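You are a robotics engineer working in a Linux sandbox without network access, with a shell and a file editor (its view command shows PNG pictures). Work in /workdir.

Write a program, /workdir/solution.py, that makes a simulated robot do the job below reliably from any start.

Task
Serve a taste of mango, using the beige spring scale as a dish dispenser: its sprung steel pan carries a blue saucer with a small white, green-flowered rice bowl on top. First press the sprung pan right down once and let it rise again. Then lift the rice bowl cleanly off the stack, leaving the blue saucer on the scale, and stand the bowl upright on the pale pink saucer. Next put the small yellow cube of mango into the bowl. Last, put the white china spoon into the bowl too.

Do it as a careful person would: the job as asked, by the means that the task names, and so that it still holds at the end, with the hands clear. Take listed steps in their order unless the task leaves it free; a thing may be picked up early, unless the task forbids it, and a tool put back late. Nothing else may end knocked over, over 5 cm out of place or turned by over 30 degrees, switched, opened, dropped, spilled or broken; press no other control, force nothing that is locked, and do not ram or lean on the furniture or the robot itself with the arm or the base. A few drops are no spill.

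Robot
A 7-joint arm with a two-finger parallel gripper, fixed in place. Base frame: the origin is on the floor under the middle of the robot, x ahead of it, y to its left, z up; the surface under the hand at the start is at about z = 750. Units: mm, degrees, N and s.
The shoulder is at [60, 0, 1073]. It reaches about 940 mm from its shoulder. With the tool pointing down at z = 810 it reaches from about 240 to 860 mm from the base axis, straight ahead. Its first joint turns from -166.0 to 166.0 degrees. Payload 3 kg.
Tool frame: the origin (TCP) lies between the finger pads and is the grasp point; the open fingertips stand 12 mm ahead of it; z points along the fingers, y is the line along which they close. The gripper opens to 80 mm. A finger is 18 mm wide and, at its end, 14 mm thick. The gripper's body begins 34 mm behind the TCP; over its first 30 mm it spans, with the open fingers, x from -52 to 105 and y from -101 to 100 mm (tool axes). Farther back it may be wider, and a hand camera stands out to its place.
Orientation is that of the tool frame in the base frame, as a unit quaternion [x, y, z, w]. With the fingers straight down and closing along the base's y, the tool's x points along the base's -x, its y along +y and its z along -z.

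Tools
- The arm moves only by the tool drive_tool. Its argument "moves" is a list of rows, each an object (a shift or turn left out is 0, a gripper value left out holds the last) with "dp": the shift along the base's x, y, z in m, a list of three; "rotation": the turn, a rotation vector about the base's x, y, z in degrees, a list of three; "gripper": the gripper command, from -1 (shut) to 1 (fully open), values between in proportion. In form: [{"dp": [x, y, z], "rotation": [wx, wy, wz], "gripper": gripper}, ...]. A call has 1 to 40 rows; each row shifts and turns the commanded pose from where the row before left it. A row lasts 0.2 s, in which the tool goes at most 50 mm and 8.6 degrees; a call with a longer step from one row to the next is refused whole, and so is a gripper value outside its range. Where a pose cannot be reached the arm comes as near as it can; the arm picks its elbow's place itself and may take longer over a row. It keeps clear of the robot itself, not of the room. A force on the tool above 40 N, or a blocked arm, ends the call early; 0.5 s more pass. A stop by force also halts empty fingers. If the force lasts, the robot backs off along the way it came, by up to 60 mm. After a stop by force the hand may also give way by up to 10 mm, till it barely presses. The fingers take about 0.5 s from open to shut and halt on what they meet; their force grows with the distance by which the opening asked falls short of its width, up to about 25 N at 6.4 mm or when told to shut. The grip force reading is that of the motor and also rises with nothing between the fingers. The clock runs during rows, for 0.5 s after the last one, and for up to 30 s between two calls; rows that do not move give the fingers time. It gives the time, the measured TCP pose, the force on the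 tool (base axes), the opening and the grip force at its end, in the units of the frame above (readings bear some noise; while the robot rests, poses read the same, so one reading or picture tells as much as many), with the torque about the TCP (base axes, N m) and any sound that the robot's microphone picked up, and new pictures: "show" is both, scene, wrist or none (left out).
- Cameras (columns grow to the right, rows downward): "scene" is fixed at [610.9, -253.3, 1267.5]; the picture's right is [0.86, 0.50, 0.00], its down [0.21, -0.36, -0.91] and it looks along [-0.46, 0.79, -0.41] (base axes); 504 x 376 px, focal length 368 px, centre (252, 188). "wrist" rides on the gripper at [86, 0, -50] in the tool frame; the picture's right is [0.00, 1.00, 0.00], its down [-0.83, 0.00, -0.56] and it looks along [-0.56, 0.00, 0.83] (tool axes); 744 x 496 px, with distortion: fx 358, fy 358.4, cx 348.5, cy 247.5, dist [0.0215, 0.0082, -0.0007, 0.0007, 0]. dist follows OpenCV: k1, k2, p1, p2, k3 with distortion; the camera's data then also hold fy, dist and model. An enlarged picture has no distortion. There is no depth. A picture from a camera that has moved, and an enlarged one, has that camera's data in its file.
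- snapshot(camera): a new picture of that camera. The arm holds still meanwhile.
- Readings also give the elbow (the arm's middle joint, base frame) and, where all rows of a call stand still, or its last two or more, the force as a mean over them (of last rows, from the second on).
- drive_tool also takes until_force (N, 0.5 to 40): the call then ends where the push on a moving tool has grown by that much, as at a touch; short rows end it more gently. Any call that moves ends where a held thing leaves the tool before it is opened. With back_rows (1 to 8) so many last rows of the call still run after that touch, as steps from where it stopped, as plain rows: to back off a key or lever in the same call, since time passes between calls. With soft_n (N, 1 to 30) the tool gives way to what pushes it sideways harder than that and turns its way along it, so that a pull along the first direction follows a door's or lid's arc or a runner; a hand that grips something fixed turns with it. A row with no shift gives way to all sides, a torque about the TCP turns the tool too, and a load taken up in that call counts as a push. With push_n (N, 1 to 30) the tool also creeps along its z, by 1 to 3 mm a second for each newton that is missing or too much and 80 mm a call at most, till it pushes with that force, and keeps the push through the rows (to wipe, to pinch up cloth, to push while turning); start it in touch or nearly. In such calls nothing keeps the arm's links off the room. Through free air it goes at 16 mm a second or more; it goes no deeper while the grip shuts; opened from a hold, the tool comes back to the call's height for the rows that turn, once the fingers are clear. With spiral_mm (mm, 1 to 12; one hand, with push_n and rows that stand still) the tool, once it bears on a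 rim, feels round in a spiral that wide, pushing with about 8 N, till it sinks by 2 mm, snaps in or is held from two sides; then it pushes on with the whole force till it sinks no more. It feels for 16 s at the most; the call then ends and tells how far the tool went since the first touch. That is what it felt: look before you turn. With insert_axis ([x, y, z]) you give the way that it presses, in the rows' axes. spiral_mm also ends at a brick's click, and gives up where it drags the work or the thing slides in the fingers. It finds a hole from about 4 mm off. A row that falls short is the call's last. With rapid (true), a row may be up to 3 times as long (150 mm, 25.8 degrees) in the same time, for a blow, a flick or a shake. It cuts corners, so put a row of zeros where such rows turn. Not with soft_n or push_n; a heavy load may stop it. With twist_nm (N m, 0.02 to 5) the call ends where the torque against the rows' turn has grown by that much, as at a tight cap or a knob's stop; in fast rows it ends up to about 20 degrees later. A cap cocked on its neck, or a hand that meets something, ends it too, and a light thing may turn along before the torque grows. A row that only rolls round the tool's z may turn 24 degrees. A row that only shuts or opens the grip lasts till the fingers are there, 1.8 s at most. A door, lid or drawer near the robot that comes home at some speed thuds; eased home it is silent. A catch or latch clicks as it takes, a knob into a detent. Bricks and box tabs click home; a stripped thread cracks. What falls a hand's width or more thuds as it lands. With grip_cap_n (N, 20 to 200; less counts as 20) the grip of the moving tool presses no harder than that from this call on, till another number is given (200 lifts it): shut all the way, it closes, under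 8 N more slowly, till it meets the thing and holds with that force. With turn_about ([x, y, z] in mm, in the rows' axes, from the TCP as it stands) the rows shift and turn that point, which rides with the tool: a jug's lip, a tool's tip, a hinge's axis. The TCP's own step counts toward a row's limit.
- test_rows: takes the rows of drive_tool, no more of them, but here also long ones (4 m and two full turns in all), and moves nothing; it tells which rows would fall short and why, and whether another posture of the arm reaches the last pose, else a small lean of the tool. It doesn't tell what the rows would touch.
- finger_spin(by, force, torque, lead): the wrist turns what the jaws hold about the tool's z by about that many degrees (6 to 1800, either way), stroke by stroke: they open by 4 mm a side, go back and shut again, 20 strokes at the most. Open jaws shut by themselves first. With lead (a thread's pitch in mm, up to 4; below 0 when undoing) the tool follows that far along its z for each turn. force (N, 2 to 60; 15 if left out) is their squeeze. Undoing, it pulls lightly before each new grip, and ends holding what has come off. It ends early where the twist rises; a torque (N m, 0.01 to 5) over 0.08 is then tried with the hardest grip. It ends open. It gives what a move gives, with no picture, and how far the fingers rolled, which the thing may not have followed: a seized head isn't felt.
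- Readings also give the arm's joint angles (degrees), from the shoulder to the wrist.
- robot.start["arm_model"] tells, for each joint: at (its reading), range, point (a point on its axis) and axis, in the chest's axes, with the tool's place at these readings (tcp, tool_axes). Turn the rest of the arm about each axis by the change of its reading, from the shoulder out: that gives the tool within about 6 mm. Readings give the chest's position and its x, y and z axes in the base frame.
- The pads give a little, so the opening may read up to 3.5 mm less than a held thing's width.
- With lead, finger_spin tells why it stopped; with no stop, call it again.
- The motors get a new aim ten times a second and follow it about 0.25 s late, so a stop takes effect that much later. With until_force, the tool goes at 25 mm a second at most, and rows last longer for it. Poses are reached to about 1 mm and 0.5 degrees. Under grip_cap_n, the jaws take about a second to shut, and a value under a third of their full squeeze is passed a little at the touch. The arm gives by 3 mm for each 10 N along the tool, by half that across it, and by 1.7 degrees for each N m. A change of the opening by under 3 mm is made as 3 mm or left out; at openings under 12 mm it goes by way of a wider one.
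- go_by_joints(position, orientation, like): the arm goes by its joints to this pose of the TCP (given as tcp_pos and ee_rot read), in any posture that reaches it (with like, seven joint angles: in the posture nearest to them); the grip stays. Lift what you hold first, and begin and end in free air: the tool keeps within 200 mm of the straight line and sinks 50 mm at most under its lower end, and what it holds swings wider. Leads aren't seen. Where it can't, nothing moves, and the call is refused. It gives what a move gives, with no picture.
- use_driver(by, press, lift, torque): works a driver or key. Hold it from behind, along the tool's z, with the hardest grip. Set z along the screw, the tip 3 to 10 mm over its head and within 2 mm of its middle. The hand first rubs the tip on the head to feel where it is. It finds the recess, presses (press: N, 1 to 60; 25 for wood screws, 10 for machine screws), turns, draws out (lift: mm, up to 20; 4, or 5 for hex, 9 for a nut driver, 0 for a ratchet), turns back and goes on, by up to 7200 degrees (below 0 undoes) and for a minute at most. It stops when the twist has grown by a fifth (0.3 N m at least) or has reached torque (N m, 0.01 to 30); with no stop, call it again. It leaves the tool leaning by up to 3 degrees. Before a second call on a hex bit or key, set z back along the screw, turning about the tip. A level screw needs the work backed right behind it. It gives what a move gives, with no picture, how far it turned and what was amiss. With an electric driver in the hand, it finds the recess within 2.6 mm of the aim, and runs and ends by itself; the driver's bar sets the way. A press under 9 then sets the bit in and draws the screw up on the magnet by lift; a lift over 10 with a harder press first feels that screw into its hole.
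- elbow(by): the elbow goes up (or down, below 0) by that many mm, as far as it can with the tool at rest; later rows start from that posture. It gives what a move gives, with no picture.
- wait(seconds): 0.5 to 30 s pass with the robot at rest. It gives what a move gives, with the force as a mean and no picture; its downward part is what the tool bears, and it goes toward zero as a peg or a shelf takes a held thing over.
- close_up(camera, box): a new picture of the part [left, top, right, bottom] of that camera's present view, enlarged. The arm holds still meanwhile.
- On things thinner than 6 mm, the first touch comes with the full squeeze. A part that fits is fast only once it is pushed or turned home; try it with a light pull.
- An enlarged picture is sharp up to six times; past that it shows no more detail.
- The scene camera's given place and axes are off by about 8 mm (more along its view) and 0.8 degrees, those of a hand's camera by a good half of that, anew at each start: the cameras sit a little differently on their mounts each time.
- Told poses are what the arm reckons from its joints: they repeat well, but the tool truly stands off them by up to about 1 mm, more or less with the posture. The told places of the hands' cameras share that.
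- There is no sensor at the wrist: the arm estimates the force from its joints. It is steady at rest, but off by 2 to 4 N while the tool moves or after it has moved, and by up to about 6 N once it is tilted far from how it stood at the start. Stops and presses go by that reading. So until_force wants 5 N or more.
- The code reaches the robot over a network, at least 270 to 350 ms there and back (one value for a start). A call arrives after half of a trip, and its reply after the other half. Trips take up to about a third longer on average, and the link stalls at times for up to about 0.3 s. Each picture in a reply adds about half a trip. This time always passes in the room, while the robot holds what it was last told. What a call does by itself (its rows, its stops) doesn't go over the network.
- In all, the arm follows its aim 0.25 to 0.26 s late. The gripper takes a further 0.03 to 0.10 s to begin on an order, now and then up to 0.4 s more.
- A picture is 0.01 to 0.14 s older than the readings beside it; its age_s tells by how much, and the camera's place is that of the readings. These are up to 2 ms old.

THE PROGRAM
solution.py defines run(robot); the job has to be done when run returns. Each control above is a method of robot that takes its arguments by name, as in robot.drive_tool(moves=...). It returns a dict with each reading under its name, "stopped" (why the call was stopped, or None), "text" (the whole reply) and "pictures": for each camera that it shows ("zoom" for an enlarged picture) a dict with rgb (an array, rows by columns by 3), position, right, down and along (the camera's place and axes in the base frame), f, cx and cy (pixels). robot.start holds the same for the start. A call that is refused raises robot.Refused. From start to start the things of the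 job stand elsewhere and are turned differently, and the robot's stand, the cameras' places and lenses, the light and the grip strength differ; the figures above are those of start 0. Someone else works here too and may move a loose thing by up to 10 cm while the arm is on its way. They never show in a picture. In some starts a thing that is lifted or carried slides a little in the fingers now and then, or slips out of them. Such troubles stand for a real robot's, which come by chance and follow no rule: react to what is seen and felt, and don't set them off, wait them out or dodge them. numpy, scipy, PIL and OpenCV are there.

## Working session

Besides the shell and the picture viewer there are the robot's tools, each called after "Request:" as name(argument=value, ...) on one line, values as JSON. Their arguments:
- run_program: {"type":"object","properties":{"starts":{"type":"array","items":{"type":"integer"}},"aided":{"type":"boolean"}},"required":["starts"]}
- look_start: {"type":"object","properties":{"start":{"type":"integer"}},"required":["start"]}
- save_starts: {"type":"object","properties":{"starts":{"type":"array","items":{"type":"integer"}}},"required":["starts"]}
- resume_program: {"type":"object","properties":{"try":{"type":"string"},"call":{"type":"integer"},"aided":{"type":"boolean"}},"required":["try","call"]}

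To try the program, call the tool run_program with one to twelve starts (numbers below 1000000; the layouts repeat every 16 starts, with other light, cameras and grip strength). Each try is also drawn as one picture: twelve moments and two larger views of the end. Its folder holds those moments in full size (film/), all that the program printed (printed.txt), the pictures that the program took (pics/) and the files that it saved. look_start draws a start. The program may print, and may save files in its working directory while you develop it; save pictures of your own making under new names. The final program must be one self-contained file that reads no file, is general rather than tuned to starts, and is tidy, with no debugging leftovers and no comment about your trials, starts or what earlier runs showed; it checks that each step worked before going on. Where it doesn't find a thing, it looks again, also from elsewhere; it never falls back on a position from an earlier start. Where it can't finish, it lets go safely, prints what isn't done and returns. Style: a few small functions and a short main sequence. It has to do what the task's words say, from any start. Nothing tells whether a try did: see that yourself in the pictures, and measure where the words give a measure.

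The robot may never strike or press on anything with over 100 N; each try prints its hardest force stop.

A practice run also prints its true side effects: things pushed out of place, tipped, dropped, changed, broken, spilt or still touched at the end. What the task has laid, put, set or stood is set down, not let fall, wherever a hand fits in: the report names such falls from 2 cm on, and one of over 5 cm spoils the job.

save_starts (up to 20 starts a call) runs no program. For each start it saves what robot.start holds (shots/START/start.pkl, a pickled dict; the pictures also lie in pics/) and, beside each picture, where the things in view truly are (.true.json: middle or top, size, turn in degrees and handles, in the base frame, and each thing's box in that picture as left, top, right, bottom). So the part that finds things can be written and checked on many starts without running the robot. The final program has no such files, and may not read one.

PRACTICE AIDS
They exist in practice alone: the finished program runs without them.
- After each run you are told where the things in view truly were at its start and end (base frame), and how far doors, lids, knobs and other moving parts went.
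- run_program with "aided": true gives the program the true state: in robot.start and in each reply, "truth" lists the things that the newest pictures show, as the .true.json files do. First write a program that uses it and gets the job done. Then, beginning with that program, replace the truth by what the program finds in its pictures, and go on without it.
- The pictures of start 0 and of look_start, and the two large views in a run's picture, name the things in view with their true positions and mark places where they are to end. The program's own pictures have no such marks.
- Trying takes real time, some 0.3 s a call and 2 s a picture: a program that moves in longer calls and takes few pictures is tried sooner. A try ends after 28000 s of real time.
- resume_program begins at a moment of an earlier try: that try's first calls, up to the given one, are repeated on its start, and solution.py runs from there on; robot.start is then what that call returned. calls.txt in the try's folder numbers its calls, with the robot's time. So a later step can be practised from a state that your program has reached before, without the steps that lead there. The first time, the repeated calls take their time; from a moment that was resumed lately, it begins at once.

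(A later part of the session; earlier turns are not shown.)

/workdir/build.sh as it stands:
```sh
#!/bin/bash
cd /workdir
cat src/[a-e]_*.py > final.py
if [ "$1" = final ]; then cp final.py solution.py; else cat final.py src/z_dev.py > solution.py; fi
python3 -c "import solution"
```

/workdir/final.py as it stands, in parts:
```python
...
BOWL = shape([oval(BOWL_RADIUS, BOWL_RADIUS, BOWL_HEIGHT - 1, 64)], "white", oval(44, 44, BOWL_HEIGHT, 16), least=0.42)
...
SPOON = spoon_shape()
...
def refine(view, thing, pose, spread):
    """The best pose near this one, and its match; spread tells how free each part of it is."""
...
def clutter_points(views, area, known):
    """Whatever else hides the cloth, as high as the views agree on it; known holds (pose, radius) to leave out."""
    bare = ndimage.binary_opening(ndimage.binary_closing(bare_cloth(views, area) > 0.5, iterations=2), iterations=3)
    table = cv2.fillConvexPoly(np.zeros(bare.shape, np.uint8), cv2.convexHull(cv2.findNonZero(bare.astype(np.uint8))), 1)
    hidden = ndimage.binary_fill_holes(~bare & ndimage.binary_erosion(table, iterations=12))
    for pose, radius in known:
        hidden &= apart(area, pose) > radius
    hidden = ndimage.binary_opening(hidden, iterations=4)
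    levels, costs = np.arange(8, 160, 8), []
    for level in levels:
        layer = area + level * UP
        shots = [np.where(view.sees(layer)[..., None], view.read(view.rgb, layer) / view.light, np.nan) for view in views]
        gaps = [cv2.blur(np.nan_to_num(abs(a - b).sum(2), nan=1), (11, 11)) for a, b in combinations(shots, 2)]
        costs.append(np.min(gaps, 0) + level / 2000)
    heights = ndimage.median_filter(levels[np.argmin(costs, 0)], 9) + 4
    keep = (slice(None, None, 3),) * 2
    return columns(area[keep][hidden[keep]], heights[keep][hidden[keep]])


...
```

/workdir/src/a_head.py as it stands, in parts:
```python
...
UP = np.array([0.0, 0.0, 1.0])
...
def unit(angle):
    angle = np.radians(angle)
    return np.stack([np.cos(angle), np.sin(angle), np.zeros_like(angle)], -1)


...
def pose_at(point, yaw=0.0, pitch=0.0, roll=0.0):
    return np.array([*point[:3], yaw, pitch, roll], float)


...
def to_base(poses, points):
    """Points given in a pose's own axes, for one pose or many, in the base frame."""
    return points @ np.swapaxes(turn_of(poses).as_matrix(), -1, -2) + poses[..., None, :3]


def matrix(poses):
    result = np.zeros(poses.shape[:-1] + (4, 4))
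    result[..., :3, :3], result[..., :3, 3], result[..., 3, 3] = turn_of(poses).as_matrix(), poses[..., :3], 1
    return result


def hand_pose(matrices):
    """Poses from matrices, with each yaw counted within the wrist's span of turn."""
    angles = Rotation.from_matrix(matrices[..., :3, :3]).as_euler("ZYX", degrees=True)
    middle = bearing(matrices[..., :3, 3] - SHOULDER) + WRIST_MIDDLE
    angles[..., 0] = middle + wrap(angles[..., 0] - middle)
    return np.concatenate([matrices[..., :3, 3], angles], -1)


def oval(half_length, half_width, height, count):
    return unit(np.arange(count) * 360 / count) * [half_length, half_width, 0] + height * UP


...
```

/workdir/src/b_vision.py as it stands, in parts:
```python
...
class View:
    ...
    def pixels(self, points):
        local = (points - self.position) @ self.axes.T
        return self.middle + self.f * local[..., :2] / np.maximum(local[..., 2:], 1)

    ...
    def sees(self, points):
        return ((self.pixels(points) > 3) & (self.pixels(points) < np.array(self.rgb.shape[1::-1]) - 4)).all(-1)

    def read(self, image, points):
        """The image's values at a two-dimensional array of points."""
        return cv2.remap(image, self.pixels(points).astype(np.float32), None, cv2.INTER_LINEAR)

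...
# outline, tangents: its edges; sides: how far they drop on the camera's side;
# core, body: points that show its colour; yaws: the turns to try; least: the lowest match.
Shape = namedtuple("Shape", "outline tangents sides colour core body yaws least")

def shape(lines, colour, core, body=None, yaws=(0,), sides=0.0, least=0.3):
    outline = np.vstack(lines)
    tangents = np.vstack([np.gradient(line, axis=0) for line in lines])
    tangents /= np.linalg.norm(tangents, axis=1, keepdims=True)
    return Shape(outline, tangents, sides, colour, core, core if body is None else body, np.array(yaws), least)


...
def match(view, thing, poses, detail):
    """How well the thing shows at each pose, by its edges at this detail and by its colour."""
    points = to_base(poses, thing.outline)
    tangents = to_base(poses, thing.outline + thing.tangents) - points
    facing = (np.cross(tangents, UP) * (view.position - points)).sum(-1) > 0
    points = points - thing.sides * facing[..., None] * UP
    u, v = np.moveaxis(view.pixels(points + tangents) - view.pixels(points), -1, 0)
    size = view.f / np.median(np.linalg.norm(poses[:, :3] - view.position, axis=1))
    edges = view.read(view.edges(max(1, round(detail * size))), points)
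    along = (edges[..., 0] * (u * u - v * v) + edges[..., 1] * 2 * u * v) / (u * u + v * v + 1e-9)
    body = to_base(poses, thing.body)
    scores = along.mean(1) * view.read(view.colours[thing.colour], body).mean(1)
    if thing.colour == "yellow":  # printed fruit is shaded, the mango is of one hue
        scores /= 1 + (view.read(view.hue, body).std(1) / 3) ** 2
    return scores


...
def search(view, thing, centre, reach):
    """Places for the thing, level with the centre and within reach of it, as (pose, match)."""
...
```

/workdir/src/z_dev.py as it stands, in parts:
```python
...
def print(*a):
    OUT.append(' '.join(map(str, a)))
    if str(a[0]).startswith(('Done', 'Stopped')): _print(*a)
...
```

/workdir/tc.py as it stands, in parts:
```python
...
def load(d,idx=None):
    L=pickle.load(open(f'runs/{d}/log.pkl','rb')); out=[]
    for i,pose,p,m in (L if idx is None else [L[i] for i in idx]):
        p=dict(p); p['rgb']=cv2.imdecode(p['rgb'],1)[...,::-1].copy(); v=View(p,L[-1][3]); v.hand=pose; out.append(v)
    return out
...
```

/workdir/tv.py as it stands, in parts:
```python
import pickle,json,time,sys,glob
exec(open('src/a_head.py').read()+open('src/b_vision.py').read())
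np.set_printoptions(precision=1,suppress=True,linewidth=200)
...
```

```bash
cd /workdir; cat > ed.py <<'E'
import re
def sub(f,a,b):
    s=open(f).read(); assert s.count(a)==1,(f,a,s.count(a)); open(f,'w').write(s.replace(a,b))
def subdef(f,name,new):
    s=open(f).read(); m=re.search(r'^def '+name+r'\(.*?(?=^\S)',s+'\nX',re.S|re.M)
    body=m.group(0); tail=body[len(body.rstrip('\n')):]
    s=(s+'\nX').replace(body,new.strip('\n')+tail)[:-2]; open(f,'w').write(s)
A,B,C,D,E='src/a_head.py','src/b_vision.py','src/c_plan.py','src/d_arm.py','src/e_job.py'
E
python3 - <<'E'
from ed import *
sub(B,'''# core, body: points that show its colour; yaws: the turns to try; least: the lowest match.
Shape = namedtuple("Shape", "outline tangents sides colour core body yaws least")''','''# core, body: points that show its colour; yaws: the turns to try; least: the lowest match;
# share: how much of it has to be in the picture for a full match.
Shape = namedtuple("Shape", "outline tangents sides colour core body yaws least share", defaults=[1.0])''')
sub(B,'''    scores = along.mean(1) * view.read(view.colours[thing.colour], body).mean(1)
''','''    scores = along.mean(1) / np.maximum(view.sees(points).mean(1), thing.share)
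    scores *= view.read(view.colours[thing.colour], body).mean(1) / np.maximum(view.sees(body).mean(1), thing.share)
''')
sub(B,'''        return ((self.pixels(points) > 3) & (self.pixels(points) < np.array(self.rgb.shape[1::-1]) - 4)).all(-1)''','''        pixels = self.pixels(points)
        return ((pixels > 0) & (pixels < np.array(self.rgb.shape[1::-1]) - 1)).all(-1)''')
E
./build.sh; cat > th.py <<'E'
from tc import *
import re,glob
def fit(view,thing,hold,xs,drops,swings,detail,prior):
    S=np.array([[x,0,-d,0,s,0] for x,d,s in product(xs,drops,swings)],float)
    poses=hand_pose(matrix(view.hand)@matrix(S)@np.linalg.inv(hold))
    sc=np.concatenate([match(view,thing,poses[i:i+4000],detail) for i in range(0,len(poses),4000)])
    k=(sc-abs(S)@prior).argmax(); k0=abs(S).sum(1).argmin(); return S[k][[0,2,4]],sc[k],sc[k0],poses[k]
ims=[]
for d in ['011_start%d'%s for s in (12,2,3,4,5,6)]+['010_start%d'%s for s in (7,0,1,12)]:
    txt=open(f'runs/{d}/out.txt').read(); i=int(re.findall(r'look #(\d+)',txt[:txt.index('\nheld')])[-1])
    v=load(d,[i])[0]; side=np.sign(v.hand[5]); hold=matrix(pose_at(47.5*unit(-90*side)+44*UP,0,0,15*side))
    out=d
    for R,H in ((54,55),(53,56),(52,56)):
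        th=shape([oval(R,R,H,160)],"pale",oval(46,46,52,40))._replace(share=0.2)
        r=fit(v,th,hold,np.arange(-6,7),np.arange(-2,22),np.arange(-12,13,2),1.0,[.008,0,.003,0,.012,0]); out+=f' | {r[0]} {r[1]:.2f} {r[2]:.2f}'
    print(out)
    im=v.rgb.astype(np.uint8)[...,::-1].copy()
    for pose,c in ((r[3],(0,255,0)),(hand_pose(matrix(v.hand)@np.linalg.inv(hold)),(255,0,0))):
        for p in v.pixels(to_base(pose,th.outline)): 
            if abs(p).max()<2000: cv2.circle(im,tuple(map(int,p)),2,c,-1)
    ims.append(cv2.resize(im,None,fx=.66,fy=.66))
cv2.imwrite('v/a.png',np.vstack([np.hstack(ims[:3]),np.hstack(ims[4:7])]))
E
python3 th.py
```

```text
011_start12 | [ 6. -1.  0.] 0.82 0.61 | [ 5. -2.  0.] 0.76 0.34 | [ 3. -1.  0.] 0.67 0.46
011_start2 | [-1.  0.  0.] 0.71 0.52 | [-2. -1.  0.] 0.76 0.16 | [-5.  0.  0.] 0.70 0.20
011_start3 | [ -3. -19.  -2.] 0.57 -0.06 | [ -4. -19.  -2.] 0.56 -0.04 | [ -5. -19.  -2.] 0.61 -0.06
011_start4 | [6. 2. 0.] 0.45 0.11 | [2. 2. 0.] 0.70 0.19 | [-1.  2. -2.] 0.53 0.36
011_start5 | [0. 1. 0.] 0.68 0.13 | [-1.  0.  0.] 0.77 0.62 | [-3.  1.  0.] 0.65 0.27
011_start6 | [2. 0. 2.] 0.60 0.28 | [ 4. -2.  0.] 0.65 0.29 | [ 3. -2.  0.] 0.60 0.26
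010_start7 | [-1.  0.  0.] 0.82 0.69 | [-2. -1.  0.] 0.82 0.48 | [ 1. -1.  0.] 0.69 0.39
010_start0 | [ 4. -2.  2.] 0.84 0.24 | [ 3. -3.  2.] 0.81 0.31 | [ 4. -2.  2.] 0.77 0.50
010_start1 | [ 1. -3.  0.] 0.61 0.31 | [ 3. -4.  0.] 0.66 0.21 | [ 0. -4. -2.] 0.63 0.14
010_start12 | [-1.  0.  0.] 0.59 0.57 | [-3. -1. -2.] 0.66 0.44 | [-1.  0.  0.] 0.64 0.53
```

View /workdir/v/a.png

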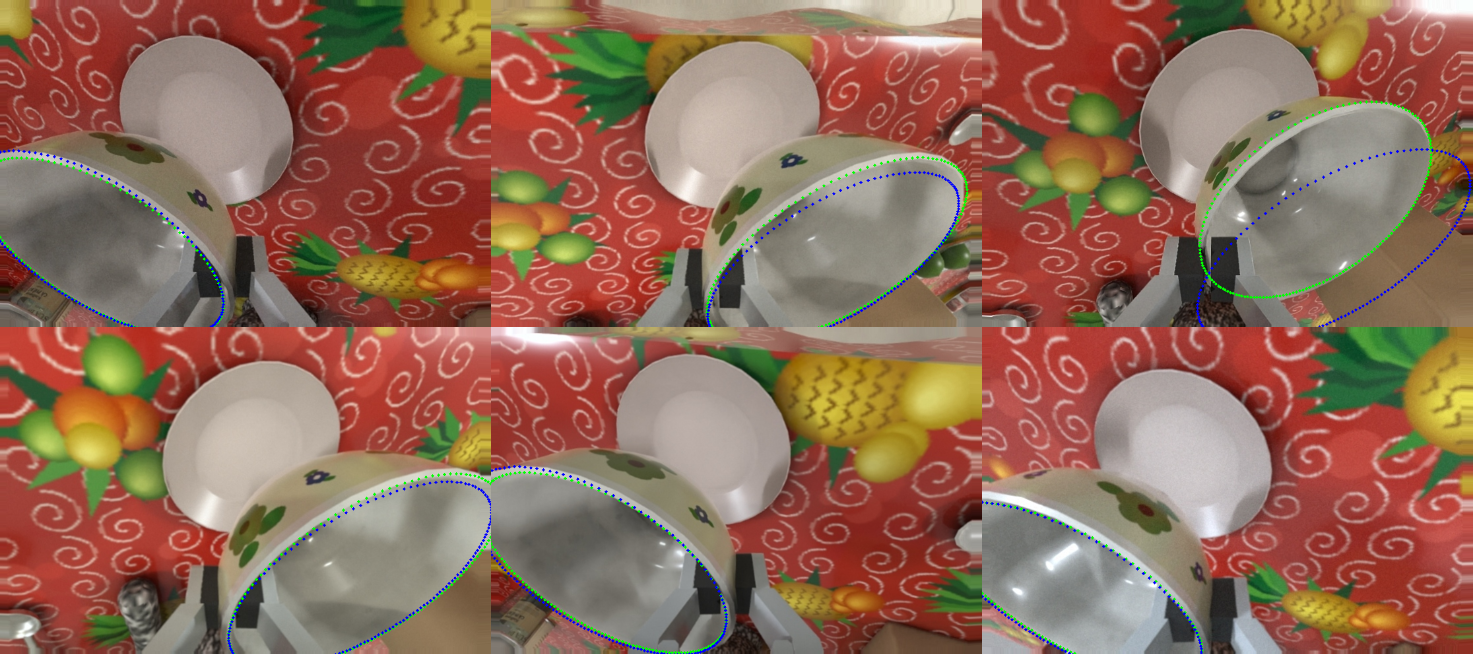

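```bash
cd /workdir; cat > th2.py <<'E'
from tc import *
import re
exec(open('th.py').read().split('ims=[]')[0])
num=lambda s:np.array(list(map(float,s.split())))
ims=[]
for d in ['010_start%d'%s for s in (7,0,1,12)]:
    txt=open(f'runs/{d}/out.txt').read(); a,b=txt.split('== pick spoon: True')[:2]
    place=pose_at(num(re.findall(r'search spoon: \[([^]]*)\]',a)[-1])); place[3]=num(re.findall(r'search spoon: \[([^]]*)\]',a)[-1])[3]
    goal=num(re.findall(r'choose \[([^]]*)\]',a)[-1]); hold=np.linalg.inv(matrix(place))@matrix(goal)
    bowl=pose_at(num(re.findall(r'search bowl: \[([^]]*)\]',a)[-1])[:3])
    for i in map(int,re.findall(r'look #(\d+)',b)[:2]):
        v=load(d,[i])[0]
        if v.hand[2]>1000 or (d[-2:]=='t1' and len(ims)>4): continue
        th=SPOON._replace(colour='pale',share=.3)
        r=fit(v,th,hold,np.arange(-8,9),np.arange(-2,12),np.arange(-60,61,2),1.0,[.01,0,.01,0,.004,0])
        print(d,i,hand_pose(hold),r[0],f'{r[1]:.2f} {r[2]:.2f}', 'bowl',bowl[:2],[(p[:2],round(s,2)) for p,s in [refine(v,BOWL._replace(share=.4,colour='pale'),bowl,[3,3,0,0,0,0])]+search(v,BOWL._replace(share=.4),bowl,120)[:2]])
        im=v.rgb.astype(np.uint8)[...,::-1].copy()
        for pose,c in ((r[3],(0,255,0)),(hand_pose(matrix(v.hand)@np.linalg.inv(hold)),(255,0,0))):
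            for p in v.pixels(to_base(pose,th.outline)): 
                if abs(p).max()<2000: cv2.circle(im,tuple(map(int,p)),3,c,-1)
        ims.append(cv2.resize(im,None,fx=.6,fy=.6))
cv2.imwrite('v/a.png',np.vstack([np.hstack(ims[:3]),np.hstack(ims[3:6])]))
E
python3 th2.py
```

```text
010_start7 13 [ -44.    -0.1   15.5 -180.    10.     0. ] [ 1.  2. -8.] 0.51 0.31 bowl [484.2 295.7] [(array([484., 296.]), np.float64(0.65)), (array([484. , 295.9]), np.float64(0.61)), (array([447.2, 389.1]), np.float64(0.21))]
010_start7 14 [ -44.    -0.1   15.5 -180.    10.     0. ] [ 2.  0. -2.] 0.46 0.28 bowl [484.2 295.7] [(array([484.2, 296.2]), np.float64(0.57)), (array([484.2, 296.2]), np.float64(0.52)), (array([558.8, 280.5]), np.float64(0.19))]
010_start0 13 [-44.    0.   15.5 180.   10.    0. ] [  0.   2. -10.] 0.46 0.30 bowl [377.7 285.2] [(array([377.2, 285.4]), np.float64(0.65)), (array([377.2, 285.4]), np.float64(0.64)), (array([436.7, 375.3]), np.float64(0.2))]
010_start0 14 [-44.    0.   15.5 180.   10.    0. ] [  0.   2. -10.] 0.44 0.21 bowl [377.7 285.2] [(array([377.1, 285.8]), np.float64(0.47)), (array([377.1, 285.8]), np.float64(0.47)), (array([430.1, 241.5]), np.float64(0.15))]
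010_start1 13 [ -43.9   -0.    15.5 -180.    10.     0. ] [ 0.  2. -6.] 0.52 0.37 bowl [501.  316.3] [(array([500.4, 314.5]), np.float64(0.65)), (array([500.4, 314.6]), np.float64(0.64)), (array([427.6, 301.6]), np.float64(0.16))]
010_start12 13 [ -44.    -0.    18.8 -180.   -10.   -20. ] [0. 0. 4.] 0.29 0.16 bowl [481.3 210.4] [(array([479.9, 211.8]), np.float64(0.6)), (array([479.9, 211.8]), np.float64(0.6)), (array([486.5, 185.9]), np.float64(0.26))]
```

View /workdir/v/a.png

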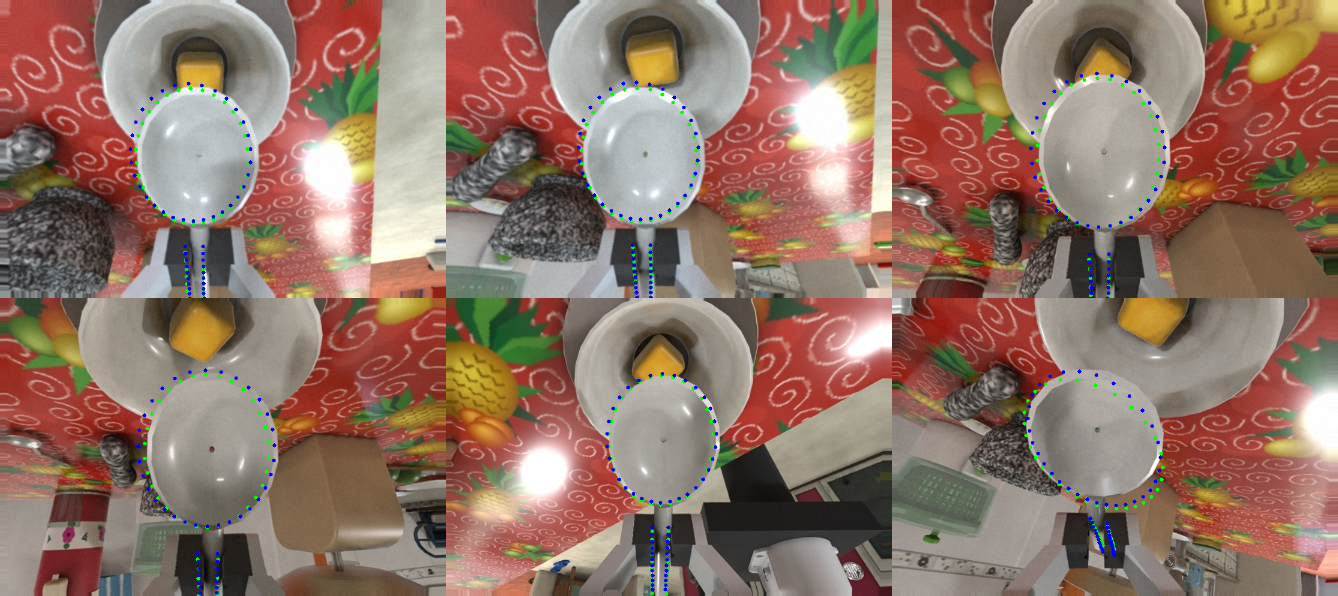

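```bash
cd /workdir; python3 - <<'E'
from ed import *
sub(C,'''    levels, costs = np.arange(8, 160, 8), []''','''    levels, costs = np.arange(0, 160, 6), []''')
sub(C,'''        gaps = [cv2.blur(np.nan_to_num(abs(a - b).sum(2), nan=1), (11, 11)) for a, b in combinations(shots, 2)]
        costs.append(np.min(gaps, 0) + level / 2000)
    heights = ndimage.median_filter(levels[np.argmin(costs, 0)], 9) + 4
''','''        gaps = [np.fmin(abs(a - b).sum(2), 0.5) for a, b in combinations(shots, 2)]
        costs.append(cv2.GaussianBlur(np.mean(gaps, 0), (0, 0), 5) + level / 3000)
    heights = ndimage.median_filter(levels[np.argmin(costs, 0)], 9) + 6
''')
E
./build.sh; python3 tc.py 011_start12 011_start5 011_start3; python3 - <<'E'
import cv2,numpy as np
a=cv2.imread('/workdir/v/a.png'); a=np.hstack([a[130:,i*561+160:(i+1)*561] for i in range(3)])
bar=cv2.applyColorMap((np.arange(0,200,200/a.shape[1])*1.2+20).clip(0,255).astype(np.uint8)[None,:a.shape[1]].repeat(24,0),cv2.COLORMAP_JET)
for h in range(0,200,20): cv2.putText(bar,str(h),(int(h*a.shape[1]/200),18),0,.6,(255,255,255),2)
cv2.imwrite('/workdir/v/a.png',np.vstack([a,bar]))
E
```

```text
mango [301. 658. 750. 146.   0.   0.] [295.1 659.  772.  -10.  -25.    0. ] [ 7.3 28.9] 9 28.893652245377318
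spoon [194.2 738.4 750.  -65.    0.    0. ] [175.6 778.3 765.5 115.    0.    0. ] [21.1 75.8] 6 69.06163015439083
mango [296. 705. 750.  37.   0.   0.] [296. 705. 772.  37. -18.   0.] [21.1 29.9] 9 29.94319050600913
spoon [308.4 601.2 750.  -26.    0.    0. ] [259.8 624.9 765.5 154.   20.    0. ] [22.5 48.8] 6 41.94258851834502
mango [244. 675. 750.  85.   0.   0.] [244. 675. 772.  -5.   0.   0.] [32.6 31.8] 9 31.807417853635002
spoon [ 157.2  524.2  750.  -174.     0.     0. ] [201.  528.8 765.5   6.    0.    0. ] [ 53.5 128.5] 6 74.94200402827379
```

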